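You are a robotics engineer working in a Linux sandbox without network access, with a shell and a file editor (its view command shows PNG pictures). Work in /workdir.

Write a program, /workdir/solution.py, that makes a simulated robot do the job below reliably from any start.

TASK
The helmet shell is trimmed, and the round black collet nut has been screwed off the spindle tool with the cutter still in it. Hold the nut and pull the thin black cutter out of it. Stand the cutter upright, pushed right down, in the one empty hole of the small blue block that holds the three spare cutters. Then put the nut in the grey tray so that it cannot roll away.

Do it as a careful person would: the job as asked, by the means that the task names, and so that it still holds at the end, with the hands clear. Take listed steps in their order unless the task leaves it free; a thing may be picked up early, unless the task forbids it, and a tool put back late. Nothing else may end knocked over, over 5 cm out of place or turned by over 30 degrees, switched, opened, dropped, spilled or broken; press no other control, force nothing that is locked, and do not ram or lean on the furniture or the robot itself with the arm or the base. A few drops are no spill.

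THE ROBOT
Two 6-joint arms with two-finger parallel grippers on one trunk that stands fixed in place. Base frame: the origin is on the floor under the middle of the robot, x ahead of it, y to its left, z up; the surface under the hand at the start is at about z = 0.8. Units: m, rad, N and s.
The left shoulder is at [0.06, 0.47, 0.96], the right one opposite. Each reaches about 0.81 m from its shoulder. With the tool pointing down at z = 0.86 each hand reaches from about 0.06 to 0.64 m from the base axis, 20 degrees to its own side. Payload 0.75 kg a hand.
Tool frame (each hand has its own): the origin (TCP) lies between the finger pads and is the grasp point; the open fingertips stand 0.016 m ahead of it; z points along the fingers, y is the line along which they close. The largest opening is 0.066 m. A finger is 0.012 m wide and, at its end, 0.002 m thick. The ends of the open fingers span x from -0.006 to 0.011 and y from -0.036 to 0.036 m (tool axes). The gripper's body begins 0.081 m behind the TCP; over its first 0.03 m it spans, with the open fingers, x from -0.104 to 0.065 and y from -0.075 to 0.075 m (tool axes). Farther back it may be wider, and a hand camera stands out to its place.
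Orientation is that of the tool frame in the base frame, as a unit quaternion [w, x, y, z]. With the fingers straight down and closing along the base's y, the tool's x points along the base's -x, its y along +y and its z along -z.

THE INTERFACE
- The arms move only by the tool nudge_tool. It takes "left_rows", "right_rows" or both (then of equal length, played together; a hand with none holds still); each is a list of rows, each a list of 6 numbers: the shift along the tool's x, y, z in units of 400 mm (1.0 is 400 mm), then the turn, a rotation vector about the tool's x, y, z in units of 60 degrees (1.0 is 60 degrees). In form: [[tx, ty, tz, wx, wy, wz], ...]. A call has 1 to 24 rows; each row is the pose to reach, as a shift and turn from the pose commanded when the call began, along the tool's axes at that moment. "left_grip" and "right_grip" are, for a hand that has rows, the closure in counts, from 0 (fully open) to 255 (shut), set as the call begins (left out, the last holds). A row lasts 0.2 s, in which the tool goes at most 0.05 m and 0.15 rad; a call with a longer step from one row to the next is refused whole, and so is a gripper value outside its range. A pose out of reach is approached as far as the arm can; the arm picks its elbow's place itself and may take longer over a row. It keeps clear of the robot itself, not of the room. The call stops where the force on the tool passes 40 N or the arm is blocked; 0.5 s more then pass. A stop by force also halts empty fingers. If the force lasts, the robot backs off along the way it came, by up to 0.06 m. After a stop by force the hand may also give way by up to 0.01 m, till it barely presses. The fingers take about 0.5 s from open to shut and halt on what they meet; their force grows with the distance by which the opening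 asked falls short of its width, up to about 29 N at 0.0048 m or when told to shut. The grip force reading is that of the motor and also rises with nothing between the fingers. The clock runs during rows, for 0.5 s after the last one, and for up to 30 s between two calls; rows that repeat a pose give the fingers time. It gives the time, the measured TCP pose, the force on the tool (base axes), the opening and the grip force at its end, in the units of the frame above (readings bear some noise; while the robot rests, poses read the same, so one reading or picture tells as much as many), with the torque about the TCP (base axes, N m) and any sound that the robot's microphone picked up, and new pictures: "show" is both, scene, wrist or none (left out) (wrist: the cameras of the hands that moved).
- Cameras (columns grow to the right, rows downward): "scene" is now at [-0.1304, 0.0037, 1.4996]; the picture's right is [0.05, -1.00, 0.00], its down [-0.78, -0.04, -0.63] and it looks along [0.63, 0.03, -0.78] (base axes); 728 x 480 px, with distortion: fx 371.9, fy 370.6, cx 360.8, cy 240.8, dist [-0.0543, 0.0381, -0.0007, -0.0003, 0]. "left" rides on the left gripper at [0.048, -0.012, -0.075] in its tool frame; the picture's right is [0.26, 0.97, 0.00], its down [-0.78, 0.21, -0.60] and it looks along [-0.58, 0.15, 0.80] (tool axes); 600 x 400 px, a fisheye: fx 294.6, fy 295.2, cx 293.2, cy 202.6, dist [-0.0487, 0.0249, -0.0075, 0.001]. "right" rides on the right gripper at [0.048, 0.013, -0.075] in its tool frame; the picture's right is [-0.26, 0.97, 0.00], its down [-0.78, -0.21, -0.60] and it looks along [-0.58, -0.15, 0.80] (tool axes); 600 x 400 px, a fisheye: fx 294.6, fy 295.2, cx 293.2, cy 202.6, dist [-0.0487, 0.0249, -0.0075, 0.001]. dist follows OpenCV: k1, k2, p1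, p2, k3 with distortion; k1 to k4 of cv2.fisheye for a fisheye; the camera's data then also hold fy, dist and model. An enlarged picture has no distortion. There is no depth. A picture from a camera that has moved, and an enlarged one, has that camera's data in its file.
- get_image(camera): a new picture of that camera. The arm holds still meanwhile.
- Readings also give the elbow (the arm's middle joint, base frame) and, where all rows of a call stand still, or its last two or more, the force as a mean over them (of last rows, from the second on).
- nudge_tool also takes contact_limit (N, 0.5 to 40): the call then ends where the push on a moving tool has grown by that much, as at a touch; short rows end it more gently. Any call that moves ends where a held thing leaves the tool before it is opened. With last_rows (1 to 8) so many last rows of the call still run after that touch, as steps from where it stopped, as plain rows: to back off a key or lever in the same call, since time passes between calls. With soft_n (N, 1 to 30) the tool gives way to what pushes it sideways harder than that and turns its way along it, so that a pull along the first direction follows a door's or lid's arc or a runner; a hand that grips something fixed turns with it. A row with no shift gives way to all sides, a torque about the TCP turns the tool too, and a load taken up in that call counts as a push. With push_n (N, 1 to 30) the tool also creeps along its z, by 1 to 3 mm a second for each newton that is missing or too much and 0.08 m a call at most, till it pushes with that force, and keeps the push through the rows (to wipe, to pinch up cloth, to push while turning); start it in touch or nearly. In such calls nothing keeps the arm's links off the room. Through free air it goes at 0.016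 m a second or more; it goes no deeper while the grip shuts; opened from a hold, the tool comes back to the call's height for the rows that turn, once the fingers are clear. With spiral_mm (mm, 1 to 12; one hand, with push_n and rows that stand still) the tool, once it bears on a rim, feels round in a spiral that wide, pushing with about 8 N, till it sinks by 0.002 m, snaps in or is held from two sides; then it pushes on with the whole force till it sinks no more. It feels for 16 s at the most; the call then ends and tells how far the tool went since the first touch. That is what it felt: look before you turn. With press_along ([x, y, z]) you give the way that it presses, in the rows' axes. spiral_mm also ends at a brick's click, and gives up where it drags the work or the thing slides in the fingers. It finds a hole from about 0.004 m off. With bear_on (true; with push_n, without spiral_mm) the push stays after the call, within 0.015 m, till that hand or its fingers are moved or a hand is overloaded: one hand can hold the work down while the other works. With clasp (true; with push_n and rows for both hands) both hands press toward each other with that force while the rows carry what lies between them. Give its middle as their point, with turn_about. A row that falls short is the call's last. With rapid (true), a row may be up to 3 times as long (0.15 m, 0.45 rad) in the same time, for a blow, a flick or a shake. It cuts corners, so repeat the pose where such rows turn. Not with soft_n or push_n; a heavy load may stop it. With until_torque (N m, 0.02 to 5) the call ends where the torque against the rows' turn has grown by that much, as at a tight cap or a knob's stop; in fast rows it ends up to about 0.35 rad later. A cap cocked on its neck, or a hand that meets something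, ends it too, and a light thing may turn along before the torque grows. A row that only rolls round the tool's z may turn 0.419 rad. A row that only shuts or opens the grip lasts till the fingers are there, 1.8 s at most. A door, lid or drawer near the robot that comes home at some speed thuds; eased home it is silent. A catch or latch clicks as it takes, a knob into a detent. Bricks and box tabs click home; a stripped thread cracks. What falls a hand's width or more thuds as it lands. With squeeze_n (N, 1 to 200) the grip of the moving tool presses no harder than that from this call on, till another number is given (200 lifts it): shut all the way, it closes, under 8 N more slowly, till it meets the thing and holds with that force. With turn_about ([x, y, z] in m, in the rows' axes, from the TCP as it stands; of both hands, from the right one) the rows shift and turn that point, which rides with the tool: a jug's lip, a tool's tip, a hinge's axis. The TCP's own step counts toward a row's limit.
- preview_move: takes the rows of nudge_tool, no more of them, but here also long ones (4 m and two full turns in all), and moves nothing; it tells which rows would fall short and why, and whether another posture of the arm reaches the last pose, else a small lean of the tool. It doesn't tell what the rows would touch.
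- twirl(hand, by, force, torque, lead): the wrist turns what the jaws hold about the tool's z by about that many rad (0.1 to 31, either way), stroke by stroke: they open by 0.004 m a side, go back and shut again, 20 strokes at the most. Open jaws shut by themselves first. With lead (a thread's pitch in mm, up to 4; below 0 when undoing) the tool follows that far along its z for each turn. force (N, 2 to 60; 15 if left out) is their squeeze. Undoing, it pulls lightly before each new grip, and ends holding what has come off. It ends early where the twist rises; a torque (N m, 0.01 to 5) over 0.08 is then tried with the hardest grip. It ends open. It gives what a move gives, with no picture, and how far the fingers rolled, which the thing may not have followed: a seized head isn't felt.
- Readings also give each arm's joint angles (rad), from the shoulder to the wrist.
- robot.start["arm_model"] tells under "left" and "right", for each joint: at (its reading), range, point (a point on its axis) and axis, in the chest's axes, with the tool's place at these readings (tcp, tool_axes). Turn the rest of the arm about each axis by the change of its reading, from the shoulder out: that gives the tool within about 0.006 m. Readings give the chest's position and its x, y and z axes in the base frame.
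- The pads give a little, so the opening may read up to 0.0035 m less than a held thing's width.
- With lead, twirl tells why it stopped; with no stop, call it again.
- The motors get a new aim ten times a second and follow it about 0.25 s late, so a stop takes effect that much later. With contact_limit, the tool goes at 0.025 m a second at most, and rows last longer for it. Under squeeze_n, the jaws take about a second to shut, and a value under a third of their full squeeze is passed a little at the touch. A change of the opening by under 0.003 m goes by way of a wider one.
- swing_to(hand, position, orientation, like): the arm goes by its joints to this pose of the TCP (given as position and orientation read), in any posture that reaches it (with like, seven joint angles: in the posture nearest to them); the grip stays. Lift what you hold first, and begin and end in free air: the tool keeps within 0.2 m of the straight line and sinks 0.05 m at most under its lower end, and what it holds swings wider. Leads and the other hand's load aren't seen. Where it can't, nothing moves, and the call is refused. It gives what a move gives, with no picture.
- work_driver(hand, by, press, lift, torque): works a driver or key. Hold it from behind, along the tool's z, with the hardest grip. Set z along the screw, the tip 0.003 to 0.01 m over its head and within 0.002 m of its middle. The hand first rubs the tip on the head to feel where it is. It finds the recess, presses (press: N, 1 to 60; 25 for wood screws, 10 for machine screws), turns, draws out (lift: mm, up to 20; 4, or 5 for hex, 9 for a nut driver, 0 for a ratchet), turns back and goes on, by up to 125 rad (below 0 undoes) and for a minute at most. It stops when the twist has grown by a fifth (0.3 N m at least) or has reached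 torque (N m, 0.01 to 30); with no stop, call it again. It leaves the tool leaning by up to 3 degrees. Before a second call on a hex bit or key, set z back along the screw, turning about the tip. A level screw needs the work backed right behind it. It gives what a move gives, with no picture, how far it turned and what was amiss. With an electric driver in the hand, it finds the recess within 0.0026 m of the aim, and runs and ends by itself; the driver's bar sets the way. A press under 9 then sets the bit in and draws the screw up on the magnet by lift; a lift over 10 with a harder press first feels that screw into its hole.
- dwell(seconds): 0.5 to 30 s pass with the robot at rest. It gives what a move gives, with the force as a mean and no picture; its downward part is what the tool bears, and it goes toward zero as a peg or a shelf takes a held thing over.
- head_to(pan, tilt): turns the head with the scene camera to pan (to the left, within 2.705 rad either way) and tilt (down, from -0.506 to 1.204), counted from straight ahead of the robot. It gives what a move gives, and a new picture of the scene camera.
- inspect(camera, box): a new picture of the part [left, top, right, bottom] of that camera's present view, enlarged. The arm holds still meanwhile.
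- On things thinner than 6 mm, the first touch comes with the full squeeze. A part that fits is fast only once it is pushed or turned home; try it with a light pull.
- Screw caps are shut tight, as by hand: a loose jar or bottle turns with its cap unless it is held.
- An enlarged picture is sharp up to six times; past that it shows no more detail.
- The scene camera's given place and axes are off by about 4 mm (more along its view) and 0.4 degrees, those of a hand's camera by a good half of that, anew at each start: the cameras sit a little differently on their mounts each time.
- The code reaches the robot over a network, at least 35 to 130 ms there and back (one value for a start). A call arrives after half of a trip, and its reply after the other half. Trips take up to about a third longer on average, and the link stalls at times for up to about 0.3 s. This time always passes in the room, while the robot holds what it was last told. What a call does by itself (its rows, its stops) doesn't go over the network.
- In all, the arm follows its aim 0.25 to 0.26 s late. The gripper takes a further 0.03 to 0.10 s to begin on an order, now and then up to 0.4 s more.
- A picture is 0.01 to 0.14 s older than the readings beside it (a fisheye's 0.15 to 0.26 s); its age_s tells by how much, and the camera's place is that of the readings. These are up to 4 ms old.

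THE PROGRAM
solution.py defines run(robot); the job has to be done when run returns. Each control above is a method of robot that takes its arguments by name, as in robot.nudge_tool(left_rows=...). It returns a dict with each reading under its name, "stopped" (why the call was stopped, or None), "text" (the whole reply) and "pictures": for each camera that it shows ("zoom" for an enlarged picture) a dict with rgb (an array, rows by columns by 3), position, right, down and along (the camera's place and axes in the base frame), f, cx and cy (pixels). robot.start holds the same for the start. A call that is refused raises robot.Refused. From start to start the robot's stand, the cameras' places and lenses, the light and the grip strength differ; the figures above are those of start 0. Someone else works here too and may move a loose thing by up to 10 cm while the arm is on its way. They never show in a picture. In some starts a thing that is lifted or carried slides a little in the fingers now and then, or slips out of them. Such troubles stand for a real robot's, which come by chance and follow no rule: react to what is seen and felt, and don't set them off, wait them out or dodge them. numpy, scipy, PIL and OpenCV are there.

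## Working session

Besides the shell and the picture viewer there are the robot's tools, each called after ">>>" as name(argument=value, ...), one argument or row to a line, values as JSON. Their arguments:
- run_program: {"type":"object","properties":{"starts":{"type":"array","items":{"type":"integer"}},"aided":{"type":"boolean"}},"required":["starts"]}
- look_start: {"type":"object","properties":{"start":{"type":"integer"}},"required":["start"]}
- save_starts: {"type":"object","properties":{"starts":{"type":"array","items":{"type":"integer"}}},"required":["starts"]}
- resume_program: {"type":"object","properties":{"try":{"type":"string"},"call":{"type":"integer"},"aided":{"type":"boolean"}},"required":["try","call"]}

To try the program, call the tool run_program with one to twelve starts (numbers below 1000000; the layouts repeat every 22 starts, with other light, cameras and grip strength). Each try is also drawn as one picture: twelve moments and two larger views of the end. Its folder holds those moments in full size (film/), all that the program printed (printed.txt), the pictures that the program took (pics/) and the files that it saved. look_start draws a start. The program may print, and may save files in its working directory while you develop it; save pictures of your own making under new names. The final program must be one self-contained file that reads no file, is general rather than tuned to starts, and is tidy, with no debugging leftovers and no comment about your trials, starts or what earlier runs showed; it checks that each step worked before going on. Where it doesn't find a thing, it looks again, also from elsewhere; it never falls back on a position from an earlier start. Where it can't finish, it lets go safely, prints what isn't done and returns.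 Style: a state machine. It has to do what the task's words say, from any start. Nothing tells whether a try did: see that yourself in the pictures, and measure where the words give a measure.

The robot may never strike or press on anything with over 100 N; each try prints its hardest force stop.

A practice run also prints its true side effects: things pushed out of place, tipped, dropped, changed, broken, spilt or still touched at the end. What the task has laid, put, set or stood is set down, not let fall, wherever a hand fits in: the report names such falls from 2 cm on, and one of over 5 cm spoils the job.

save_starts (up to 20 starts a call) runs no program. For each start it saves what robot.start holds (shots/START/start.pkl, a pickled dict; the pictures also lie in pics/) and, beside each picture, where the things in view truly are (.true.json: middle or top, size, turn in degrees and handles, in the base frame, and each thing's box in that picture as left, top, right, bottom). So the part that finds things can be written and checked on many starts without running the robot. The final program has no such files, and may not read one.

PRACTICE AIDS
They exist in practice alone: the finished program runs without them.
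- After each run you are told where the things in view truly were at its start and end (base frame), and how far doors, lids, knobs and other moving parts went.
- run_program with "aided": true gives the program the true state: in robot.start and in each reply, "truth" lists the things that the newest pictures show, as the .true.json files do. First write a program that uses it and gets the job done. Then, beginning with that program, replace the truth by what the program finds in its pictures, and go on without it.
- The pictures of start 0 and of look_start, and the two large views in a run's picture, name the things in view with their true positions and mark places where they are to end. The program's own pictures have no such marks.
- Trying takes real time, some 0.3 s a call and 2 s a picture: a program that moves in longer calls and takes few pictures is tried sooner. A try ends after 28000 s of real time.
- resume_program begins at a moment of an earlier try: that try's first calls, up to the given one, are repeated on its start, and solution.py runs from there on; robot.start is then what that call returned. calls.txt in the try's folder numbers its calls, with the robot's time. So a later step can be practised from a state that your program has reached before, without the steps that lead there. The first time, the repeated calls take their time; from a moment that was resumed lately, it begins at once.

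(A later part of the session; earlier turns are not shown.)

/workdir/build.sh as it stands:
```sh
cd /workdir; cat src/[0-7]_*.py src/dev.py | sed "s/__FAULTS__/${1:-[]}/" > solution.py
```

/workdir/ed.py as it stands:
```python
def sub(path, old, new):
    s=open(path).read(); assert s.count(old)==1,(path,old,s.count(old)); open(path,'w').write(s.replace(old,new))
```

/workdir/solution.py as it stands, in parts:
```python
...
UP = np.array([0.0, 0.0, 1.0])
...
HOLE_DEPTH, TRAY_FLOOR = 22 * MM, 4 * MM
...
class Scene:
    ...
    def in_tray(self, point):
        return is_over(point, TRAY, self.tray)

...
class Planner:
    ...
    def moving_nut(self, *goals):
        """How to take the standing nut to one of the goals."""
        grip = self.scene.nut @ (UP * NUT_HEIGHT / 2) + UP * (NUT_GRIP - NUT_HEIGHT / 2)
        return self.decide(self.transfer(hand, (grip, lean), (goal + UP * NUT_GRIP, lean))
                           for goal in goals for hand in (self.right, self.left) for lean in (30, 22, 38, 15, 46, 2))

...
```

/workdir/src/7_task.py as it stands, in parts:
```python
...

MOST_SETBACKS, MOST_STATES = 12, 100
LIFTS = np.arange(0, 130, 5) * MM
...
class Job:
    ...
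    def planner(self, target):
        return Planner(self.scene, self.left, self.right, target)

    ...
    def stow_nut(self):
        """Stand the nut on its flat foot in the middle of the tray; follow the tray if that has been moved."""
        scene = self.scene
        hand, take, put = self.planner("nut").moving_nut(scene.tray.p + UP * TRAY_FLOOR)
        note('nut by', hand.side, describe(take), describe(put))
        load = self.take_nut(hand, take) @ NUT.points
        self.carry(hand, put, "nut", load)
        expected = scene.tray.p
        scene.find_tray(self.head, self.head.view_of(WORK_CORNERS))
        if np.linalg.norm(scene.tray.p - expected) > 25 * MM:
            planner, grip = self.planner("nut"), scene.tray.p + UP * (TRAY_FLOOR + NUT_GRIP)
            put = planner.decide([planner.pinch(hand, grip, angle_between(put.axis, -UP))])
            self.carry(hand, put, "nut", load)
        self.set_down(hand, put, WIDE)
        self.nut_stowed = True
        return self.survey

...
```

```bash
cd /workdir && cat src/2_vision.py src/3_parts.py src/4_hand.py
```

```text
# ---------------------------------------------------------------- vision

class View:
    """An undistorted picture. Points and poses are given in the camera's own axes."""

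    def __init__(self, picture, finest=np.inf):
        axes = np.column_stack([picture["right"], picture["down"], picture["along"]])
        self.camera = Pose(picture["position"], nearest_rotation(axes))
        scale = min(1.0, finest / picture["f"])
        self.f, self.centre = picture["f"] * scale, (np.array([picture["cx"], picture["cy"]]) + 0.5) * scale - 0.5
        rgb = cv2.resize(picture["rgb"].astype(np.float32), None, fx=scale, fy=scale, interpolation=cv2.INTER_AREA)
        rgb = cv2.GaussianBlur(rgb, (0, 0), 0.7)
        grey = rgb.mean(axis=2)
        rgb = rgb / np.median(rgb[grey >= np.percentile(grey, 70)], axis=0)
        dark, blue = 1 - rgb.mean(axis=2), 2.5 * (rgb[..., 2] - rgb[..., 0])
        self.layers = {"dark": dark, "blue": blue, "black": dark - 0.7 * blue.clip(0)}
        self.clear = np.ones(grey.shape, np.float32)

    def pixels(self, points):
        return points[..., :2] / np.maximum(points[..., 2:], 8 * MM) * self.f + self.centre

    def rays(self, pixels):
        return np.concatenate([(pixels - self.centre) / self.f, np.ones_like(pixels[..., :1])], axis=-1)

    def on_level(self, pixels, height):
        """Where the rays through these pixels meet a level plane, in the base frame."""
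        rays = self.rays(pixels) @ self.camera.R.T
        return self.camera.p + rays * (height - self.camera.p[2]) / np.minimum(rays[..., 2:], -1e-3)

    def sample(self, layer, pixels):
        at = np.atleast_2d(pixels).astype(np.float32)
        values = cv2.remap(layer, at.reshape(len(at), -1, 2), None, cv2.INTER_LINEAR)
        return values.reshape(at.shape[:-1])

    def cover(self, shape, pose, margin):
        """Leave out of all fits what the shape hides."""
        for part in shape.parts:
            hull = cv2.convexHull(self.pixels(pose @ part).round().astype(np.int32))
            cv2.fillConvexPoly(self.clear, hull, 0.0)
            cv2.polylines(self.clear, [hull], True, 0.0, 2 * margin)


class Shape:
    """A body made of convex parts (point sets), and the picture layer in which it stands out."""

    def __init__(self, parts, layer="black", contrast=0.06):
        self.parts, self.layer, self.contrast = parts, layer, contrast
        self.points = np.vstack(parts)
        self.middle = self.points.mean(axis=0)

    def outline(self, view, pose):
        """Points of the body on its visible outline, and the outline's outward normals in the picture."""
        hulls, found = [], []
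        for part in self.parts:
            flat = view.pixels(pose @ part)
            order = cv2.convexHull(flat.astype(np.float32), returnPoints=False)[:, 0]
            edges = np.roll(flat[order], -1, axis=0) - flat[order]
            normals = unit(edges[:, ::-1] * [1, -1])
            hulls.append((normals, (normals * flat[order]).sum(axis=1)))
            run = np.r_[0, np.cumsum(np.linalg.norm(edges, axis=1))]
            along = np.linspace(0, run[-1], int(min(run[-1] / 3, 500)) + 1, endpoint=False)
            corners = part[np.r_[order, order[0]]]
            points = np.column_stack([np.interp(along, run, c) for c in corners.T])
            found.append((points, normals[np.searchsorted(run, along, side="right") - 1]))
        owner = np.concatenate([np.full(len(points), i) for i, (points, _) in enumerate(found)])
        points, normals = (np.vstack(column) for column in zip(*found))
        beyond = view.pixels(pose @ points) + 1.5 * normals
        keep = view.sample(view.clear, beyond) > 0.99
        for i, (sides, offsets) in enumerate(hulls):
            keep &= (owner == i) | ((beyond @ sides.T - offsets).max(axis=1) > 0)
        return points[keep], normals[keep]

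    def find_edges(self, view, pixels, normals, reach):
        """How far along each normal the picture's edge lies; not a number where there is none."""
        steps = np.arange(-reach - 1.5, reach + 1.6, 0.5)
        at = pixels[:, None] + steps[:, None] * normals[:, None]
        profile = view.sample(view.layers[self.layer], at)
        usable = view.sample(view.clear, at) > 0.99
        fall = (profile[:, :-4] - profile[:, 4:]) * (usable[:, :-4] & usable[:, 4:])
        places = steps[2:-2]
        rank = fall * np.exp(-0.5 * (places / reach) ** 2)
        best = rank.argmax(axis=1)
        peak = fall[np.arange(len(fall)), best]
        crest = np.clip(fall - 0.6 * peak[:, None], 0, None) * (np.abs(places - places[best, None]) < 3) + 1e-9
        return np.where(peak > self.contrast, crest @ places / crest.sum(axis=1), np.nan)

    def match(self, view, pose, allowed):
        """The allowed shift in the picture at which the silhouette fits best, and how well it does."""
        flats = [view.pixels(pose @ part) / 2 for part in self.parts]
        corner = np.floor(np.vstack(flats).min(axis=0)) - 8
        size = np.clip(np.vstack(flats).max(axis=0) - corner + 9, 1, 600).astype(int)
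        inside = np.zeros(size[::-1], np.float32)
        for flat in flats:
            cv2.fillConvexPoly(inside, cv2.convexHull((flat - corner).round().astype(np.int32)), 1.0)
        around = cv2.dilate(inside, np.ones((13, 13))) - inside
        clear = view.clear[::2, ::2]
        layer = np.clip(view.layers[self.layer], 0, 0.7)[::2, ::2] * clear

        def mean(image, over):
            kernel = over / max(over.sum(), 1)
            return cv2.filter2D(image, -1, kernel, anchor=tuple(size // 2), borderType=cv2.BORDER_CONSTANT)

        background = (mean(layer, around) + 0.01) / (mean(clear, around) + 0.02)
        response = mean(layer, inside) - mean(clear, inside) * background
        shifts = 2 * (np.dstack(np.indices(layer.shape)[::-1]) - corner - size // 2)
        response[~allowed(shifts)] = -1
        best = np.unravel_index(response.argmax(), response.shape)
        return shifts[best], float(response[best])


class Fit:
    """Estimates unknowns x (normal, zero mean, covariance prior) so that shapes at place(x) fit a view."""

    def __init__(self, view, shapes, place, prior):
        self.view, self.shapes, self.place = view, shapes, place
        self.prior, self.cov = np.linalg.inv(prior), prior
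        self.x = np.zeros(len(prior))
        self.score = 0.0

    def slopes(self, points):
        """The points' pixels, and how these change with the unknowns."""
        pixels = self.view.pixels(self.place(self.x) @ points)
        moved = [self.view.pixels(self.place(self.x + 1e-5 * e) @ points) for e in np.eye(len(self.x))]
        return pixels, (np.stack(moved, axis=2) - pixels[..., None]) / 1e-5

    def search(self):
        """Jump to where the first shape's silhouette matches best, as far as the prior allows."""
        shape = self.shapes[0]
        middle = shape.middle[None]
        pixel, J = self.slopes(middle)
        within = 4 * np.sqrt(np.linalg.eigvalsh(J[0] @ self.cov @ J[0].T).max()) + 6
        goal = pixel + shape.match(self.view, self.place(self.x), lambda s: np.linalg.norm(s, axis=2) < within)[0]
        for _ in range(4):
            pixel, J = self.slopes(middle)
            self.x += np.linalg.solve(J[0].T @ J[0] + self.prior, J[0].T @ (goal - pixel)[0] - self.prior @ self.x)
        return self

    def refine(self, reaches=(14, 10, 7, 5, 3, 3)):
        """Pull the outlines onto the picture's edges; score is the share of them that lies on one."""
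        blur = 0.0  # blur and glare make everything look a little thinner or thicker
        for reach in reaches:
            outlines = [shape.outline(self.view, self.place(self.x)) for shape in self.shapes]
            if len(outlines[0][0]) < 12:
                self.score = 0.0
                return self
            rows, misses, weights = [], [], []
            for shape, (points, normals) in zip(self.shapes, outlines):
                if len(points) < 6:
                    continue
                pixels, J = self.slopes(points)
                miss = shape.find_edges(self.view, pixels + blur * normals, normals, reach)
                rows.append(np.column_stack([np.einsum("ni,nij->nj", normals, J), np.ones(len(points))]))
                misses.append(np.nan_to_num(miss, nan=1e3))
                weights.append(np.full(len(points), min(1.0, 6 / np.sqrt(len(points)))))
            J, miss, weight = np.vstack(rows), np.concatenate(misses), np.concatenate(weights)
            prior = block_diag(self.prior, 1 / 0.4 ** 2)
            step = np.zeros(len(prior))
            for width in (2.0 * reach, reach, 0.6 * reach):
                w = weight * np.clip(1 - ((miss - J @ step) / width) ** 2, 0, 1) ** 2 * (3 / reach) ** 2
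                information = J.T @ (J * w[:, None]) + prior
                step = np.linalg.solve(information, J.T @ (w * miss) - prior @ np.r_[self.x, blur])
            self.x, blur = self.x + step[:-1], blur + step[-1]
            self.cov = np.linalg.inv(information)[:-1, :-1]
            self.score = float(np.mean(np.abs(miss - J @ step) < 1.5))
        return self

    @property
    def surprise(self):
        """How many standard deviations the result lies from the prior."""
        return float(np.sqrt(self.x @ self.prior @ self.x))


def rough_poses(view, shape, attitudes, area):
    """For each attitude, the pose in the base frame at which the shape's silhouette matches best; the best first.

    An attitude is a pose that rests with its middle over the origin; area is two opposite corners."""
    to_camera = view.camera.inverse()

    def within(points):
        return ((points > area[0]) & (points < area[1]))[..., :2].all(axis=-1)

    def slide(pose):
        centre = pose @ shape.middle
        pixel = view.pixels(to_camera @ centre)
        shift, response = shape.match(view, to_camera @ pose, lambda s: within(view.on_level(pixel + s, centre[2])))
        return response, pose.shifted(view.on_level(pixel + shift, centre[2]) - centre)

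    found = [slide(slide(attitude.shifted(area.mean(axis=0)))[1]) for attitude in attitudes]
    return [pose for _, pose in sorted(found, key=lambda match: -match[0])]


def find_resting(view, shape, attitudes, area):
    """The pose in which the shape best fits the view, and the fit's score; a mostly hidden shape scores low."""
    to_camera = view.camera.inverse()

    def fit(pose):
        def place(x):
            return pose.moved(np.r_[x[:2], 0, 0, 0, x[2]])

        prior = np.diag([8 * MM, 8 * MM, 0.15]) ** 2
        result = Fit(view, [shape], lambda x: to_camera @ place(x), prior).refine((8, 5, 3, 3))
        in_sight = view.sample(view.clear, view.pixels(to_camera @ place(result.x) @ shape.points)).mean()
        return place(result.x), result.score * min(1.0, float(in_sight) / 0.65)

    return max((fit(pose) for pose in rough_poses(view, shape, attitudes, area)[:4]), key=lambda found: found[1])


# ---------------------------------------------------------------- the parts (sizes in mm, z up from their foot)

def revolved(*profile):
    """Points of a round part, from (radius, height) pairs."""
    angles = np.linspace(0, 2 * np.pi, 40, endpoint=False)
    return np.array([[r * np.cos(a), r * np.sin(a), z] for r, z in profile for a in angles]) * MM


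def cuboid(xs, ys, zs):
    return np.array(list(itertools.product(xs, ys, zs)), float) * MM


def bevelled(length, width, low, high, bevel=1.5):
    x, y = np.array([-length, length]) / 2, np.array([-width, width]) / 2
    less = np.array([bevel, -bevel])
    z = np.array([low, high])
    return np.vstack([cuboid(x, y + less, z + less), cuboid(x + less, y, z + less), cuboid(x + less, y + less, z)])


def finger_pair(opening, *sections):
    """Both fingers in tool axes; a section is (z, lowest x, highest x, inner y, outer y)."""
    finger = np.vstack([cuboid(s[1:3], s[3:], s[:1]) for s in sections]) + [0, opening / 2, 0]
    return [finger, finger * [1, -1, 1]]


class Fingertips(Shape):
    """The wedge at the end of each finger."""

    def __init__(self, opening):
        super().__init__(finger_pair(opening, (16, -1.45, 8.45, 0, 1.9), (-20, -14.2, 15, 3.45, 19.7)))

    def outline(self, view, pose):
        points, normals = super().outline(view, pose)
        keep = points[:, 2] > -8 * MM
        return points[keep], normals[keep]


def fingers(opening):
    return Shape(finger_pair(opening, (16, -1.5, 8.5, 0, 2), (-20, -14.5, 15, 3, 20))
                 + finger_pair(opening, (-20, -14.5, 15, 3, 20), (-35, -21, 30, 3, 25), (-55, -27, 31, 3, 25)))


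NUT_WIDTH, NUT_HEIGHT = 42 * MM, 23.6 * MM
CUTTER_WIDTH, CUTTER_LENGTH = 6 * MM, 50 * MM
CUTTER_SEAT = 14 * MM  # height of the cutter's foot while it is in the nut
HOLE_DEPTH, TRAY_FLOOR = 22 * MM, 4 * MM
HOLES = [np.array([x, 0, 30]) * MM for x in (-45, -15, 15, 45)]

NUT = Shape([revolved((20.35, 0), (20.85, 0.5), (20.85, 18), (17.6, 23.6))])
NUT_SURFACE = revolved((20.85, 4), (20.85, 9), (20.85, 14), (13, 23.6), (15.5, 23.6), (15.6, 0), (17.2, 0))
NUT_NORMALS = revolved((1, 0), (1, 0), (1, 0), (0, 1), (0, 1), (0, -1), (0, -1)) / MM
CUTTER_HEAD = Shape([revolved((4.1, 28.2), (4.1, 30.6)), revolved((2.95, 30.6), (2.95, 49.8))])
CUTTER = Shape([revolved((2.9, 0), (2.9, 28.2))] + CUTTER_HEAD.parts)
NUT_WITH_CUTTER = Shape(NUT.parts + [part + UP * CUTTER_SEAT for part in CUTTER.parts])
BLOCK = Shape([bevelled(124, 44, 0, 8), bevelled(124, 44, 8, 30)], "blue", 0.1)
HOLE = revolved((4.2, 0))
SPARE = cuboid((-5, 5), (-5, 5), (0, 28))
TRAY = Shape([cuboid((-96, 96), y, (0, 45)) for y in ((-75, -72), (72, 75))]
             + [cuboid(x, (-71, 71), (0, 45)) for x in ((-100, -97), (97, 100))], "dark", 0.025)


def lying(heading, height, length, tilt=90):
    """The attitude of a round part on its side, with its middle at this height and its top toward heading."""
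    R = yaw(heading) @ turn([0, np.radians(tilt), 0])
    return Pose(UP * height - R[:, 2] * length / 2, R)


def on_its_side(pose):
    return abs(pose.axis[2]) < 0.5


def either_way(pose, length):
    """The pose of a round part and, if that lies on its side, the same end for end."""
    return [pose, pose @ Pose(UP * length, turn([np.pi, 0, 0]))][:1 + on_its_side(pose)]


FLAT = [Pose(np.zeros(3), yaw(heading)) for heading in range(0, 180, 15)]
NUT_OVERTURNED = Pose(UP * NUT_HEIGHT, turn([np.pi, 0, 0]))
NUT_LYING = [lying(heading, 20 * MM, NUT_HEIGHT, 100) for heading in range(0, 360, 15)]  # its top is the heavy end
CUTTER_LYING = [lying(heading, 3.5 * MM, CUTTER_LENGTH) for heading in range(0, 360, 12)]


# ---------------------------------------------------------------- the cameras: on the hands and in the head

WIDE_REACHES = (30, 22, 16, 10, 7, 5, 3, 3)  # pixels


def webbed(corners):
    """Points along all lines between the corners of a convex part."""
    pairs = itertools.combinations(corners, 2)
    return np.vstack([np.linspace(a, b, int(np.linalg.norm(a - b) / (14 * MM)) + 2) for a, b in pairs])


def enlarge(link, camera, low, high, finest):
    box = [int(v) for v in np.r_[low, high]]
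    return View(link.call("inspect", camera=camera, box=box)["pictures"]["zoom"], finest)


class Hand(Arm):
    """An arm that corrects its readings by looking at parts whose place is known."""

    def __init__(self, link, side):
        super().__init__(link, side)
        self.lens = link.readings["pictures"][side]
        self.mount = self.pose().inverse() @ View(self.lens).camera
        y = self.mount.p[1] / MM
        body = [cuboid((-18, 28), (-75, 75), (-103, -75)), cuboid((-38, 30), (-30, 30), (-210, -86)),
                cuboid((-117, -63), (-23, 23), (-138, -95)), cuboid((40, 62), (y - 12, y + 12), (-96, -76))]
        self.body = np.vstack([webbed(part) for part in body])

    def hull(self, opening):
        """Points all over the hand, in tool axes."""
        return np.vstack([self.body] + [webbed(part) for part in fingers(opening).parts])

    def look(self, points, margin):
        """An enlarged picture of these points (tool axes)."""
        seen = self.mount.inverse() @ points
        angle = np.arctan2(np.linalg.norm(seen[:, :2], axis=1), seen[:, 2])
        pixels = unit(seen[:, :2]) * angle[:, None] * self.lens["f"] + [self.lens["cx"], self.lens["cy"]]
        size = np.array(self.lens["rgb"].shape[1::-1])
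        low = np.clip(pixels.min(axis=0) - margin, size * [0.1, 0], size * 0.7)
        high = np.clip(pixels.max(axis=0) + margin, low + 60, size * [0.9, 1])
        return enlarge(self.link, self.side, low, high, 520)

    def view_of(self, points, margin=25):
        """An enlarged picture of these points (base frame), less what the fingers hide."""
        view = self.look(self.pose().inverse() @ points, margin)
        view.camera = self.pose() @ self.mount
        view.cover(fingers(self.opening), self.mount.inverse(), int(view.f / 80))
        return view

    def calibrate_camera(self):
        """Find how the camera truly sits on the hand, from the outline of the open fingers; tell if that worked."""
        tips = Fingertips(self.opening)
        view = self.look(tips.points[tips.points[:, 2] > 0], 50)
        fit = Fit(view, [tips], lambda x: self.mount.shifted(x).inverse(), np.eye(3) * (2.5 * MM) ** 2)
        fit.refine(WIDE_REACHES)
        dev_fit('tips', self, fit)
        if fit.score > 0.6:
            self.mount = self.mount.shifted(fit.x)
        return fit.score > 0.6

    def sight(self, name, shapes, pose, view=None):
        """Find the shapes, which should be at pose, and correct the arm's bias to agree with them."""
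        q = self.angles()
        travel = np.linalg.norm(q - self.last_fix)
        if view is None:
            view = self.view_of(pose @ shapes[0].points, 70 if travel > 0.5 else 30)
        drift = np.diag(self.BIAS_DRIFT ** 2) * np.clip(travel, 0.02, 1.0)
        prior = block_diag(self.bias_cov + drift, np.radians(1.0) ** 2)

        def place(x):
            camera = self.true_pose(q, self.bias + x[:9]) @ self.mount
            return camera.inverse() @ pose.moved(np.r_[0, 0, 0, 0, 0, x[9]])

        near, searched, widely = (Fit(view, shapes, place, prior) for _ in range(3))
        fits = near.refine(), searched.search().refine(), widely.search().refine(WIDE_REACHES)
        fit = max(fits, key=lambda fit: fit.score - 0.03 * fit.surprise)
        note('   starts', [round(f.score, 2) for f in fits])
        dev_fit(name, self, fit)
        if fit.score < 0.45 or fit.surprise > 3.6:
            raise Setback(f"the {name} is not where it was seen")
        self.bias, self.bias_cov, self.last_fix = self.bias + fit.x[:9], fit.cov[:9, :9], q


class Head:
    """The scene camera."""

    def __init__(self, link, hands):
        self.link, self.hands = link, hands
        self.direction = self.wide = None

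    def aim(self, pan, tilt):
        if self.direction != (pan, tilt):
            self.wide = View(self.link.call("head_to", pan=pan, tilt=tilt)["pictures"]["scene"])
            self.direction = (pan, tilt)

    def view_of(self, points, margin=12):
        """An enlarged picture of these points (base frame), less what the hands hide."""
        pixels = self.wide.pixels(self.wide.camera.inverse() @ points)
        size = np.array(self.wide.clear.shape[::-1])
        low, high = np.maximum(pixels.min(axis=0) - margin, 0), np.minimum(pixels.max(axis=0) + margin, size)
        view = enlarge(self.link, "scene", low, high, 1500)
        for hand in self.hands:
            view.cover(Shape([hand.hull(hand.opening)]), view.camera.inverse() @ hand.pose(), int(view.f / 50))
        return view
```

```bash
cd /workdir && cat src/5_scene.py src/6_plan.py; cat ed.py
```

```text
# ---------------------------------------------------------------- how things stand

BASE = Pose(np.zeros(3))
TABLE_TOP = (BASE, cuboid((0, 900), (-600, 600), (700, 805)))
FURNITURE = [(BASE, cuboid((600, 900), (-600, 600), (800, 940))),
             (BASE, cuboid((640, 900), (-600, 600), (800, 1200))),
             (BASE, cuboid((-100, 210), (-600, 600), (800, 835)))]
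WORK_CORNERS = np.array(list(itertools.product(*WORK_AREA.T)))
CLOSE_UP = cuboid((-65, 65), (-65, 65), (0, 50))


def is_over(point, shape, pose):
    return (np.abs(pose.inverse() @ point) < shape.points.max(axis=0))[:2].all()


def likeliest_place(view, shape, attitudes):
    return rough_poses(view, shape, attitudes, WORK_AREA)[0] @ shape.middle


def close_up(eye, place):
    """A close view of the table about this place, and the area to search in it."""
    middle = np.r_[place[:2], TABLE]
    return eye.view_of(middle + CLOSE_UP), middle + np.outer([-1, 1], [0.045, 0.045, 0])


def lit_from_above(view, nut):
    """How closely the brightness of the nut's surface follows its upward tilt, if the nut is at this pose."""
    points, normals = nut @ NUT_SURFACE, NUT_NORMALS @ nut.R.T
    facing = (unit(view.camera.p - points) * normals).sum(axis=1) > 0.3
    dark = view.sample(view.layers["dark"], view.pixels(view.camera.inverse() @ points[facing]))
    tilt = normals[facing, 2]
    return float(-unit(dark - dark.mean()) @ unit(tilt - tilt.mean()))


def fluting(view, cutter):
    """How much rougher the cutter's head end looks than its foot, if the cutter is at this pose."""
    across = np.outer(np.arange(-4, 5) * MM, unit(np.cross(cutter.axis, view.camera.p - cutter.p)))

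    def roughness(lowest):
        line = cutter @ np.outer(lowest + np.arange(9) * 1.5 * MM, UP)
        pixels = view.pixels(view.camera.inverse() @ (line + across[:, None]))
        bumps = np.abs(np.diff(view.sample(view.layers["dark"], pixels), 2, axis=1))
        return float((bumps * view.sample(view.clear, pixels)[:, 1:-1]).mean(axis=1).max())

    return roughness(34 * MM) - roughness(4 * MM)


def find_cutter_head(view, pose, spread):
    """The cutter's pose near this one by the outline of its collar and flutes, and the fit's score."""
    to_camera = view.camera.inverse()
    fit = Fit(view, [CUTTER_HEAD], lambda x: to_camera @ pose.moved(x), np.diag(spread) ** 2).refine((7, 5, 3, 3))
    dev_fit('head', None, fit)
    return pose.moved(fit.x), fit.score


class Scene:
    """What one survey has found. The cutter is in the "nut", the "hand", the "block" or the "open"."""

    def __init__(self, earlier=None, cutter_in=None):
        self.block = self.tray = self.nut = self.cutter = self.hole = None
        self.cutter_in = cutter_in
        self.hole_offset = None if earlier is None else earlier.block.R @ earlier.hole

    def missing(self):
        found = {"block": self.block, "nut": self.nut, "tray": self.tray, "cutter": self.cutter_in}
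        return [name for name, value in found.items() if value is None]

    def observe(self, eye):
        """Look through this camera for all that is still missing."""
        view = eye.view_of(WORK_CORNERS)
        for name, find in (("block", self.find_block), ("tray", self.find_tray), ("nut", self.find_nut)):
            if name in self.missing():
                self.cover_known(view)
                find(eye, view)
        if "cutter" in self.missing() and "block" not in self.missing():
            self.find_seated_cutter(eye)
        if self.missing() == ["cutter"]:
            self.find_loose_cutter(eye, view)
        if not self.missing() and self.in_tray(self.nut.p):
            self.nut = self.nut.shifted(UP * TRAY_FLOOR)

    def cover_known(self, view):
        """Leave the dark things that are already found out of further searches."""
        spares = [SPARE + at for at in HOLES if at is not self.hole]
        for shape, pose in ((Shape(spares), self.block), (TRAY, self.tray), (NUT, self.nut)):
            if pose is not None:
                view.cover(shape, view.camera.inverse() @ pose, 2)

    def find_block(self, eye, view):
        """The empty hole is the one over which the block's blue top shows."""
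        block, score = find_resting(view, BLOCK, FLAT, WORK_AREA)
        above = np.array(HOLES)[:, None] + np.linspace(8, 16, 5)[:, None] * MM * UP
        pixels = view.pixels(view.camera.inverse() @ block @ above)
        blue = view.sample(view.layers["blue"], pixels).mean(axis=1)
        note('block', score, block.p * 1e3, heading_of(block.R[:, 0]), blue * 100)
        if score < 0.7 or view.sample(view.clear, pixels).min() < 1:
            return
        if blue.max() > 0.4:
            self.block, self.hole = block, HOLES[blue.argmax()]
        elif self.hole_offset is not None:
            self.block, self.hole = block, min(HOLES, key=lambda at: np.linalg.norm(block.R @ at - self.hole_offset))

    def find_tray(self, eye, view):
        tray, score = find_resting(view, TRAY, FLAT, WORK_AREA)
        note('tray', score, tray.p * 1e3, heading_of(tray.R[:, 0]))
        if score > 0.45:
            self.tray = tray

    def find_nut(self, eye, view):
        """Standing and lying, the nut can have much the same outline; its shading tells the two apart."""
        close, area = close_up(eye, likeliest_place(view, NUT, [BASE] + NUT_LYING[:12:3]))
        self.cover_known(close)
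        found = [find_resting(close, NUT, attitudes, area) for attitudes in ([BASE], [NUT_OVERTURNED], NUT_LYING)]
        nut, score = max(found, key=lambda fit: fit[1] + lit_from_above(close, fit[0]))
        note('nut', nut.p * 1e3, nut.axis * 100, [(round(f[1], 2), round(lit_from_above(close, f[0]), 2)) for f in found])
        if score < 0.55:
            return
        self.nut = nut
        close.cover(NUT, close.camera.inverse() @ nut, 2)
        for pose in either_way(nut, NUT_HEIGHT):
            seat = pose @ Pose(UP * CUTTER_SEAT)
            if self.cutter_in is None and find_cutter_head(close, seat, [1 * MM] * 3 + [0.05] * 3)[1] > 0.55:
                self.nut, self.cutter_in = pose, "nut"

    def find_seated_cutter(self, eye):
        close = eye.view_of(self.mouth + CLOSE_UP)
        if find_cutter_head(close, self.seated, [1.5 * MM] * 3 + [0.03] * 3)[1] > 0.7:
            self.cutter_in = "block"

    def find_loose_cutter(self, eye, view):
        """A cutter that has fallen stands or lies, on the table or on top of the block."""
        self.cover_known(view)
        view.cover(BLOCK, view.camera.inverse() @ self.block, 4)
        for place in (likeliest_place(view, CUTTER, [BASE] + CUTTER_LYING[:15]), self.mouth, self.nut.p):
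            close, area = close_up(eye, place)
            self.cover_known(close)
            found = [find_resting(close, CUTTER, attitudes, area) for attitudes in ([BASE], CUTTER_LYING)]
            found = [(way, score) for pose, score in found for way in either_way(pose, CUTTER_LENGTH)]
            cutter, score = max(((pose, score * (fluting(close, pose) > 0.009)) for pose, score in found),
                                key=lambda fit: fit[1])
            note('cutter', place * 1e3, cutter.p * 1e3, cutter.axis * 100, [(round(f[1], 2), round(fluting(close, f[0]), 3)) for f in found])
            if score > 0.6:
                rest = cutter @ (UP * CUTTER_LENGTH / 2) if on_its_side(cutter) else cutter.p
                on_top = close.on_level(close.pixels(close.camera.inverse() @ rest), rest[2] + self.hole[2])
                self.cutter = cutter.shifted(on_top - rest) if is_over(on_top, BLOCK, self.block) else cutter
                self.cutter_in = "open"
                return

    def in_tray(self, point):
        return is_over(point, TRAY, self.tray)

    def near_cutter(self, point, distance):
        """Whether a loose cutter comes this near the point, as seen from above."""
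        return self.cutter is not None and np.linalg.norm((self.cutter @ CUTTER.points - point)[:, :2], axis=1).min() < distance

    @property
    def nut_shape(self):
        return NUT_WITH_CUTTER if self.cutter_in == "nut" else NUT

    @property
    def cutter_shape(self):
        """Next to the nut, a loose cutter makes one black silhouette with it."""
        if not self.near_cutter(self.nut.p, 0.06):
            return CUTTER
        return Shape(CUTTER.parts + [self.cutter.inverse() @ self.nut @ part for part in NUT.parts])

    @property
    def mouth(self):
        """The middle of the hole's mouth."""
        return self.block @ self.hole

    @property
    def seated(self):
        """The cutter's pose when it is right down in the hole."""
        return Pose(self.mouth - UP * HOLE_DEPTH)

    def obstacles(self, target):
        """All that a hand should keep off while it deals with the target, as poses with boxes."""
        filled = [at for at in HOLES if at is not self.hole or (self.cutter_in == "block" and target != "cutter")]
        boxes = FURNITURE + [(self.block, BLOCK.points)] + [(self.tray, wall) for wall in TRAY.parts]
        boxes += [(self.block, SPARE + at) for at in filled]
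        if target == "cutter":
            return boxes + [(self.nut, NUT.points)]
        return boxes if self.cutter is None else boxes + [(self.cutter, CUTTER.points)]


# ---------------------------------------------------------------- choosing poses

PINCH = np.array([3, 0, 8]) * MM  # where things are taken between the pads, in tool axes
NUT_GRIP = 16 * MM                # height on the nut at which it is taken
CUTTER_GRIP = 43 * MM             # and on the cutter, by its flutes
WIDE, NARROW = Arm.FULL_OPENING, 16 * MM
HOLD_LEAN, PULL_LEAN = 52, 50
AMPLE_ROOM = 20 * MM
WORK_SPOTS = [np.array([x, y, TABLE]) for x in (0.31, 0.34, 0.37) for y in np.arange(-0.08, 0.17, 0.03)]


def pinching(point, heading, lean):
    R = leaning(heading, lean)
    return Pose(point - R @ PINCH, R)


def backed(pose, back, up=0.0):
    return pose.shifted(UP * up - pose.axis * back)


def standoff(pose):
    return backed(pose, 0.11, 0.03)


def fan(heading, widest, step=10):
    """Headings to either side of this one, the nearest first."""
    return heading + np.array(sorted(range(-widest, widest + 1, step), key=abs))


def clearance(points, obstacles):
    """The least distance from the points to any obstacle; it is negative inside one."""
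    least = np.inf
    for pose, box in obstacles:
        local = pose.inverse() @ points
        outside = np.maximum(box.min(axis=0) - local, local - box.max(axis=0))
        least = min(least, (np.linalg.norm(outside.clip(0), axis=1) + outside.max(axis=1).clip(None, 0)).min())
    return least


def roomiest(options, ample=AMPLE_ROOM):
    """Of (room, choice) pairs in order of liking, the first with ample room, or else the one with clearly most."""
    best = (-np.inf, None)
    for option in options:
        if option[0] >= ample:
            return option
        if option[0] > best[0] + 1 * MM:
            best = option
    return best


class Planner:
    """Chooses hands and poses that are in reach and have room, for dealing with one target."""

    def __init__(self, scene, left, right, target):
        self.scene, self.left, self.right, self.target = scene, left, right, target
        self.obstacles = scene.obstacles(target)
        self.opening = WIDE if target == "nut" else NARROW

    def room(self, hand, pose, opening, slack=0.17):
        """The hand's clearance at pose and on its way there; minus infinity if it is out of reach.

        A nearly straight elbow counts as little room, since its friction then reads as a great force."""
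        if not (hand.reaches(pose, slack) and hand.reaches(standoff(pose), slack)):
            return -np.inf
        hull = hand.hull(opening)
        swept = np.vstack([backed(pose, back) @ hull for back in (0, 0.03, 0.06)])
        return min(clearance(swept, self.obstacles), (hand.posture(pose)[2] - 0.5) * 40 * MM)

    def pinch(self, hand, point, lean, headings=None):
        if headings is None:
            headings = fan(heading_of(point - hand.chain.shoulder), 60 if abs(lean) > 10 else 120)
        poses = (pinching(point, heading, lean) for heading in headings)
        return roomiest((self.room(hand, pose, self.opening), pose) for pose in poses)

    def transfer(self, hand, taking, putting):
        """The room for taking a thing and putting it down, each given as a pinch, and the hand with both poses."""
        room, take = self.pinch(hand, *taking)
        if take is None:
            return room, None
        room_there, put = self.pinch(hand, *putting)
        return min(room, room_there), (hand, take, put)

    def decide(self, options, ample=AMPLE_ROOM):
        room, choice = roomiest(options, ample)
        if room < -2 * MM:
            raise Setback(f"no hand can get at the {self.target}")
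        return choice

    def stance(self, spot, slack):
        """The room for both hands about a nut at spot, and their poses for holding it and for pulling."""
        def option(heading):
            hold = pinching(spot + UP * NUT_GRIP, heading + 150, HOLD_LEAN)
            pull = pinching(spot + UP * (CUTTER_SEAT + CUTTER_GRIP), heading, PULL_LEAN)
            return min(self.room(self.right, hold, WIDE, slack), self.room(self.left, pull, NARROW, slack)), (hold, pull)

        return roomiest(option(heading) for heading in (-25, -35, -15, -45))

    def work_spot(self):
        """A place near the nut where both hands have room."""
        spots = sorted(WORK_SPOTS, key=lambda spot: np.linalg.norm(spot - self.scene.nut.p))
        return self.decide((self.stance(spot, 0.28)[0], spot) for spot in spots)

    def moving_nut(self, *goals):
        """How to take the standing nut to one of the goals."""
        grip = self.scene.nut @ (UP * NUT_HEIGHT / 2) + UP * (NUT_GRIP - NUT_HEIGHT / 2)
        return self.decide(self.transfer(hand, (grip, lean), (goal + UP * NUT_GRIP, lean))
                           for goal in goals for hand in (self.right, self.left) for lean in (30, 22, 38, 15, 46, 2))

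    def raising(self, grip, heading, hands, leans):
        """The room, hand and pose for taking a lying part, leaning back so that leaning forward raises it."""
        options = ((hand, self.pinch(hand, grip, lean, [heading])) for lean in leans for hand in hands)
        return roomiest((room, (hand, take)) for hand, (room, take) in options)

    def turning(self, grip, heading, hands, leans, height):
        """How to lay a lying part down anew, gripped at this height, so that it can be raised from there."""
        spots = sorted((spot + UP * height for spot in WORK_SPOTS), key=lambda spot: np.linalg.norm(spot - grip))
        places = ((spot, goal) for spot in spots[::2] for goal in fan(heading, 160, 40))
        good = ((spot, goal) for spot, goal in places
                if all(self.raising(spot, goal + off, hands, leans)[0] >= AMPLE_ROOM for off in (0, -15, 15)))
        ways = [(hand, flip, lean)
                for hand, lean, flip in itertools.product((self.left, self.right), (0, 15, -15, 30, -30), (0, 180))
                if self.pinch(hand, grip, lean, [heading + flip])[0] > -2 * MM]
        return self.decide(self.transfer(hand, (grip, lean, [heading + flip]), (spot, lean, [goal + flip]))
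                           for spot, goal in itertools.islice(good, 12) for hand, flip, lean in ways)

    def hole_heading(self, pose_for):
        """The left hand's heading for working at the hole: square to the block if that has room."""
        square = (heading_of(self.scene.block.R[:, 1]) + 90) % 180 - 90
        options = ((self.room(self.left, pose_for(heading), NARROW), heading) for heading in fan(square, 75, 15))
        return self.decide(options, ample=5 * MM)


def sub(path, old, new):
    s=open(path).read(); assert s.count(old)==1,(path,old,s.count(old)); open(path,'w').write(s.replace(old,new))
```

```bash
cd /workdir && python - <<'E'
from ed import sub
sub('src/7_task.py','''        hand, take, put = self.planner("nut").moving_nut(scene.tray.p + UP * TRAY_FLOOR)
''','''        try:
            hand, take, put = self.planner("nut").moving_nut(scene.tray.p + UP * TRAY_FLOOR)
        except Setback:
            if scene.in_tray(scene.nut.p):
                return None  # it stands in the tray already, too near a wall to be taken again
            raise
''')
E
sh build.sh "[['rim']]"; sed -i 's/^MOST_SETBACKS, MOST_STATES = 12/MOST_SETBACKS, MOST_STATES = 5/' solution.py; python -c "import ast;ast.parse(open('solution.py').read())"; ls
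```

```text
a1.py
a2.py
a3.py
a4.py
a5.py
a6.py
a7.py
b1.py
b10.py
b11.py
b12.py
b13.py
b14.py
b15.py
b16.py
b17.py
b18.py
b19.py
b2.py
b3.py
b4.py
b5.py
b6.py
b7.py
b8.py
b9.py
base.py
build.sh
dv.py
ed.py
err.pkl
kin.py
m.png
m1.png
mont.py
pics
pk.py
rp.py
runs
shots
solution.py
src
src_v1
start0
t1.py
tab.py
tr.py
vis.py
```

>>> run_program(
  starts=[31,32,33,34,35,36],
)

```text
start 31: the program ran to its end; ended at 281 s after 169 calls; force stops 0; side effects: collet nut was dropped, not set down; collet nut was let fall 5 cm into its place; picture: runs/020_start31/film.png
truly, at the start (base frame, m): collet nut middle [0.47, 0.0, 0.812], turned -90.0 degrees; black router burr middle [0.47, 0.0, 0.839], turned -90.0 degrees; fourth burr stand hole top [0.45, 0.125, 0.808], turned -90.0 degrees; scrap tray middle [0.45, -0.19, 0.822], turned -90.0 degrees; thick router burr middle [0.45, 0.155, 0.833], turned -90.0 degrees; slim router burr middle [0.45, 0.185, 0.833], turned -90.0 degrees; medium router burr middle [0.45, 0.215, 0.833], turned -90.0 degrees; burr stand middle [0.45, 0.17, 0.815], turned -90.0 degrees; toggle clamp lever middle [0.629, -0.297, 0.917], turned to -0.0 degrees (shut 0.0, open 62.0); spindle tool middle [0.69, 0.141, 0.867], turned 0.0 degrees
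truly, at the end (base frame, m): collet nut middle [0.4, -0.223, 0.824], turned -88.0 degrees; black router burr middle [0.449, 0.129, 0.833], turned -69.0 degrees; fourth burr stand hole top [0.449, 0.127, 0.808], turned -90.0 degrees; scrap tray middle [0.449, -0.19, 0.822], turned -89.0 degrees; medium router burr middle [0.449, 0.217, 0.833], turned -90.0 degrees; slim router burr middle [0.449, 0.187, 0.833], turned -90.0 degrees; thick router burr middle [0.449, 0.157, 0.833], turned -90.0 degrees; burr stand middle [0.449, 0.172, 0.815], turned -90.0 degrees; toggle clamp lever middle [0.629, -0.297, 0.917], turned to -0.0 degrees (shut 0.0, open 62.0)
truly, parts that move: toggle clamp lever turns from 0 (shut) to 62 (open) degrees: -0 at the start, -0 to -0 on the way, -0 at the end; toggle clamp arm turns from -1 (shut) to 100 (open) degrees: 0 at the start, 0 to 0 on the way, 0 at the end
Setback in fetch_nut: the right arm was stopped: stopped in row 12 (right hand): the held thing left the tool; the commanded pose is now the measured one.
Setback in stow_nut: dev slip.
Setback in stand_nut: the nut is not where it was seen.
Setback in stand_nut: the nut is not where it was seen.
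Setback in stand_nut: the nut is not where it was seen.
Setback in stand_nut: the nut is not where it was seen.
Not done: the nut is not in the tray.

start 32: the program ran to its end; ended at 233 s after 153 calls; force stops 0; side effects: collet nut was let fall 3 cm into its place; picture: runs/020_start32/film.png
truly, at the start (base frame, m): collet nut middle [0.47, -0.05, 0.812], turned -90.0 degrees; black router burr middle [0.47, -0.05, 0.839], turned -90.0 degrees; fourth burr stand hole top [0.45, 0.075, 0.808], turned -90.0 degrees; scrap tray middle [0.45, -0.24, 0.822], turned -90.0 degrees; thick router burr middle [0.45, 0.105, 0.833], turned -90.0 degrees; slim router burr middle [0.45, 0.135, 0.833], turned -90.0 degrees; medium router burr middle [0.45, 0.165, 0.833], turned -90.0 degrees; burr stand middle [0.45, 0.12, 0.815], turned -90.0 degrees; toggle clamp lever middle [0.629, -0.347, 0.917], turned to -0.0 degrees (shut 0.0, open 62.0); spindle tool middle [0.69, 0.091, 0.867], turned 0.0 degrees; toggle clamp arm middle [0.768, -0.347, 0.916], turned to 0.0 degrees (shut -1.0, open 100.0)
truly, at the end (base frame, m): collet nut middle [0.422, -0.214, 0.816], turned 97.0 degrees; black router burr middle [0.453, 0.071, 0.833], turned -32.0 degrees; fourth burr stand hole top [0.453, 0.073, 0.808], turned -90.0 degrees; scrap tray middle [0.45, -0.242, 0.822], turned -90.0 degrees; medium router burr middle [0.452, 0.163, 0.833], turned -90.0 degrees; slim router burr middle [0.452, 0.133, 0.833], turned -90.0 degrees; toggle clamp lever middle [0.629, -0.347, 0.917], turned to -0.0 degrees (shut 0.0, open 62.0); thick router burr middle [0.453, 0.103, 0.833], turned -90.0 degrees; burr stand middle [0.452, 0.118, 0.815],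 turned -90.0 degrees
truly, parts that move: toggle clamp lever turns from 0 (shut) to 62 (open) degrees: -0 at the start, -0 to -0 on the way, -0 at the end; toggle clamp arm turns from -1 (shut) to 100 (open) degrees: 0 at the start, 0 to 0 on the way, 0 at the end
Setback in stand_cutter: the block is not where it was seen.
Setback in stow_nut: dev slip.
Setback in stow_nut: the nut is not where it was seen.
Setback in stow_nut: the nut is not where it was seen.
Setback in stow_nut: the nut is not where it was seen.
Setback in stow_nut: the nut is not where it was seen.
Not done: the nut is not in the tray.

start 33: the program ran to its end; ended at 266 s after 171 calls; force stops 0; side effects: none; picture: runs/020_start33/film.png
truly, at the start (base frame, m): collet nut middle [0.47, 0.05, 0.812], turned -90.0 degrees; black router burr middle [0.47, 0.05, 0.839], turned -90.0 degrees; fourth burr stand hole top [0.45, 0.175, 0.808], turned -90.0 degrees; scrap tray middle [0.45, -0.14, 0.822], turned -90.0 degrees; thick router burr middle [0.45, 0.205, 0.833], turned -90.0 degrees; slim router burr middle [0.45, 0.235, 0.833], turned -90.0 degrees; burr stand middle [0.45, 0.22, 0.815], turned -90.0 degrees; medium router burr middle [0.45, 0.265, 0.833], turned -90.0 degrees; spindle tool middle [0.69, 0.191, 0.867], turned 0.0 degrees; toggle clamp lever middle [0.629, -0.247, 0.917], turned to -0.0 degrees (shut 0.0, open 62.0)
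truly, at the end (base frame, m): collet nut middle [0.446, -0.139, 0.816], turned -82.0 degrees; black router burr middle [0.448, 0.176, 0.833], turned -70.0 degrees; fourth burr stand hole top [0.449, 0.175, 0.808], turned -90.0 degrees; scrap tray middle [0.451, -0.139, 0.822], turned -90.0 degrees; medium router burr middle [0.45, 0.265, 0.833], turned -90.0 degrees; slim router burr middle [0.45, 0.235, 0.833], turned -90.0 degrees; thick router burr middle [0.449, 0.205, 0.833], turned -90.0 degrees; burr stand middle [0.45, 0.22, 0.815], turned -90.0 degrees; toggle clamp lever middle [0.629, -0.247, 0.917], turned to -0.0 degrees (shut 0.0, open 62.0)
truly, parts that move: toggle clamp lever turns from 0 (shut) to 62 (open) degrees: -0 at the start, -0 to -0 on the way, -0 at the end; toggle clamp arm turns from -1 (shut) to 100 (open) degrees: 0 at the start, 0 to 0 on the way, 0 at the end
Setback in stow_nut: the nut is not where it was seen.
Setback in stow_nut: dev slip.
Setback in stow_nut: the nut is not where it was seen.
Done: the cutter stands in the block and the nut stands in the tray.

start 34: the program ran to its end; ended at 247 s after 152 calls; force stops 0; side effects: collet nut was let fall 4 cm into its place; picture: runs/020_start34/film.png
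truly, at the start (base frame, m): collet nut middle [0.47, 0.0, 0.812], turned -90.0 degrees; black router burr middle [0.47, 0.0, 0.839], turned -90.0 degrees; fourth burr stand hole top [0.45, 0.125, 0.808], turned -90.0 degrees; scrap tray middle [0.45, -0.19, 0.822], turned -90.0 degrees; thick router burr middle [0.45, 0.155, 0.833], turned -90.0 degrees; slim router burr middle [0.45, 0.185, 0.833], turned -90.0 degrees; medium router burr middle [0.45, 0.215, 0.833], turned -90.0 degrees; burr stand middle [0.45, 0.17, 0.815], turned -90.0 degrees; toggle clamp lever middle [0.629, -0.297, 0.917], turned to -0.0 degrees (shut 0.0, open 62.0)
truly, at the end (base frame, m): collet nut middle [0.408, -0.157, 0.816], turned 22.0 degrees; black router burr middle [0.449, 0.124, 0.833], turned -5.0 degrees; fourth burr stand hole top [0.449, 0.124, 0.808], turned -91.0 degrees; scrap tray middle [0.447, -0.19, 0.822], turned -89.0 degrees; medium router burr middle [0.45, 0.215, 0.833], turned -91.0 degrees; slim router burr middle [0.449, 0.184, 0.833], turned -91.0 degrees; thick router burr middle [0.449, 0.154, 0.833], turned -91.0 degrees; burr stand middle [0.449, 0.169, 0.815], turned -91.0 degrees; toggle clamp lever middle [0.629, -0.297, 0.917], turned to -0.0 degrees (shut 0.0, open 62.0)
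truly, parts that move: toggle clamp lever turns from 0 (shut) to 62 (open) degrees: -0 at the start, -0 to -0 on the way, -0 at the end; toggle clamp arm turns from -1 (shut) to 100 (open) degrees: 0 at the start, 0 to 0 on the way, 0 at the end
Setback in stow_nut: dev slip.
Setback in stow_nut: the nut is not where it was seen.
Setback in stow_nut: the nut is not where it was seen.
Setback in stow_nut: the nut is not where it was seen.
Setback in stow_nut: the nut is not where it was seen.
Setback in stow_nut: the nut is not where it was seen.
Not done: the nut is not in the tray.

start 35: the program ran to its end; ended at 241 s after 150 calls; force stops 0; side effects: none; picture: runs/020_start35/film.png
truly, at the start (base frame, m): collet nut middle [0.47, -0.05, 0.812], turned -90.0 degrees; black router burr middle [0.47, -0.05, 0.839], turned -90.0 degrees; fourth burr stand hole top [0.45, 0.075, 0.808], turned -90.0 degrees; scrap tray middle [0.45, -0.24, 0.822], turned -90.0 degrees; thick router burr middle [0.45, 0.105, 0.833], turned -90.0 degrees; slim router burr middle [0.45, 0.135, 0.833], turned -90.0 degrees; medium router burr middle [0.45, 0.165, 0.833], turned -90.0 degrees; burr stand middle [0.45, 0.12, 0.815], turned -90.0 degrees; toggle clamp lever middle [0.629, -0.347, 0.917], turned to -0.0 degrees (shut 0.0, open 62.0)
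truly, at the end (base frame, m): collet nut middle [0.457, -0.245, 0.816], turned 175.0 degrees; black router burr middle [0.449, 0.075, 0.833], turned -24.0 degrees; fourth burr stand hole top [0.45, 0.075, 0.808], turned -90.0 degrees; scrap tray middle [0.451, -0.245, 0.822], turned -89.0 degrees; medium router burr middle [0.45, 0.165, 0.833], turned -90.0 degrees; slim router burr middle [0.45, 0.135, 0.833], turned -90.0 degrees; thick router burr middle [0.45, 0.105, 0.833], turned -90.0 degrees; toggle clamp lever middle [0.629, -0.347, 0.917], turned to -0.0 degrees (shut 0.0, open 62.0); burr stand middle [0.45, 0.12, 0.815], turned -90.0 degrees
truly, parts that move: toggle clamp lever turns from 0 (shut) to 62 (open) degrees: -0 at the start, -0 to -0 on the way, -0 at the end; toggle clamp arm turns from -1 (shut) to 100 (open) degrees: 0 at the start, 0 to 0 on the way, 0 at the end
Setback in stow_nut: the nut is not where it was seen.
Setback in stow_nut: dev slip.
Done: the cutter stands in the block and the nut stands in the tray.

start 36: the program ran to its end; ended at 299 s after 192 calls; force stops 0; side effects: none; picture: runs/020_start36/film.png
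truly, at the start (base frame, m): collet nut middle [0.47, 0.05, 0.812], turned -90.0 degrees; black router burr middle [0.47, 0.05, 0.839], turned -90.0 degrees; fourth burr stand hole top [0.45, 0.175, 0.808], turned -90.0 degrees; scrap tray middle [0.45, -0.14, 0.822], turned -90.0 degrees; thick router burr middle [0.45, 0.205, 0.833], turned -90.0 degrees; slim router burr middle [0.45, 0.235, 0.833], turned -90.0 degrees; medium router burr middle [0.45, 0.265, 0.833], turned -90.0 degrees; burr stand middle [0.45, 0.22, 0.815], turned -90.0 degrees; toggle clamp lever middle [0.629, -0.247, 0.917], turned to -0.0 degrees (shut 0.0, open 62.0); spindle tool middle [0.69, 0.191, 0.867], turned 0.0 degrees
truly, at the end (base frame, m): collet nut middle [0.46, -0.141, 0.816], turned -101.0 degrees; black router burr middle [0.45, 0.173, 0.833], turned -68.0 degrees; fourth burr stand hole top [0.45, 0.174, 0.808], turned -90.0 degrees; scrap tray middle [0.453, -0.149, 0.822], turned -88.0 degrees; medium router burr middle [0.45, 0.264, 0.833], turned -90.0 degrees; slim router burr middle [0.45, 0.234, 0.833], turned -90.0 degrees; thick router burr middle [0.45, 0.204, 0.833], turned -90.0 degrees; burr stand middle [0.45, 0.219, 0.815], turned -90.0 degrees; toggle clamp lever middle [0.629, -0.247, 0.917], turned to -0.0 degrees (shut 0.0, open 62.0)
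truly, parts that move: toggle clamp lever turns from 0 (shut) to 62 (open) degrees: -0 at the start, -0 to -0 on the way, -0 at the end; toggle clamp arm turns from -1 (shut) to 100 (open) degrees: 0 at the start, 0 to 0 on the way, 0 at the end
Setback in stow_nut: dev slip.
Done: the cutter stands in the block and the nut stands in the tray.
```

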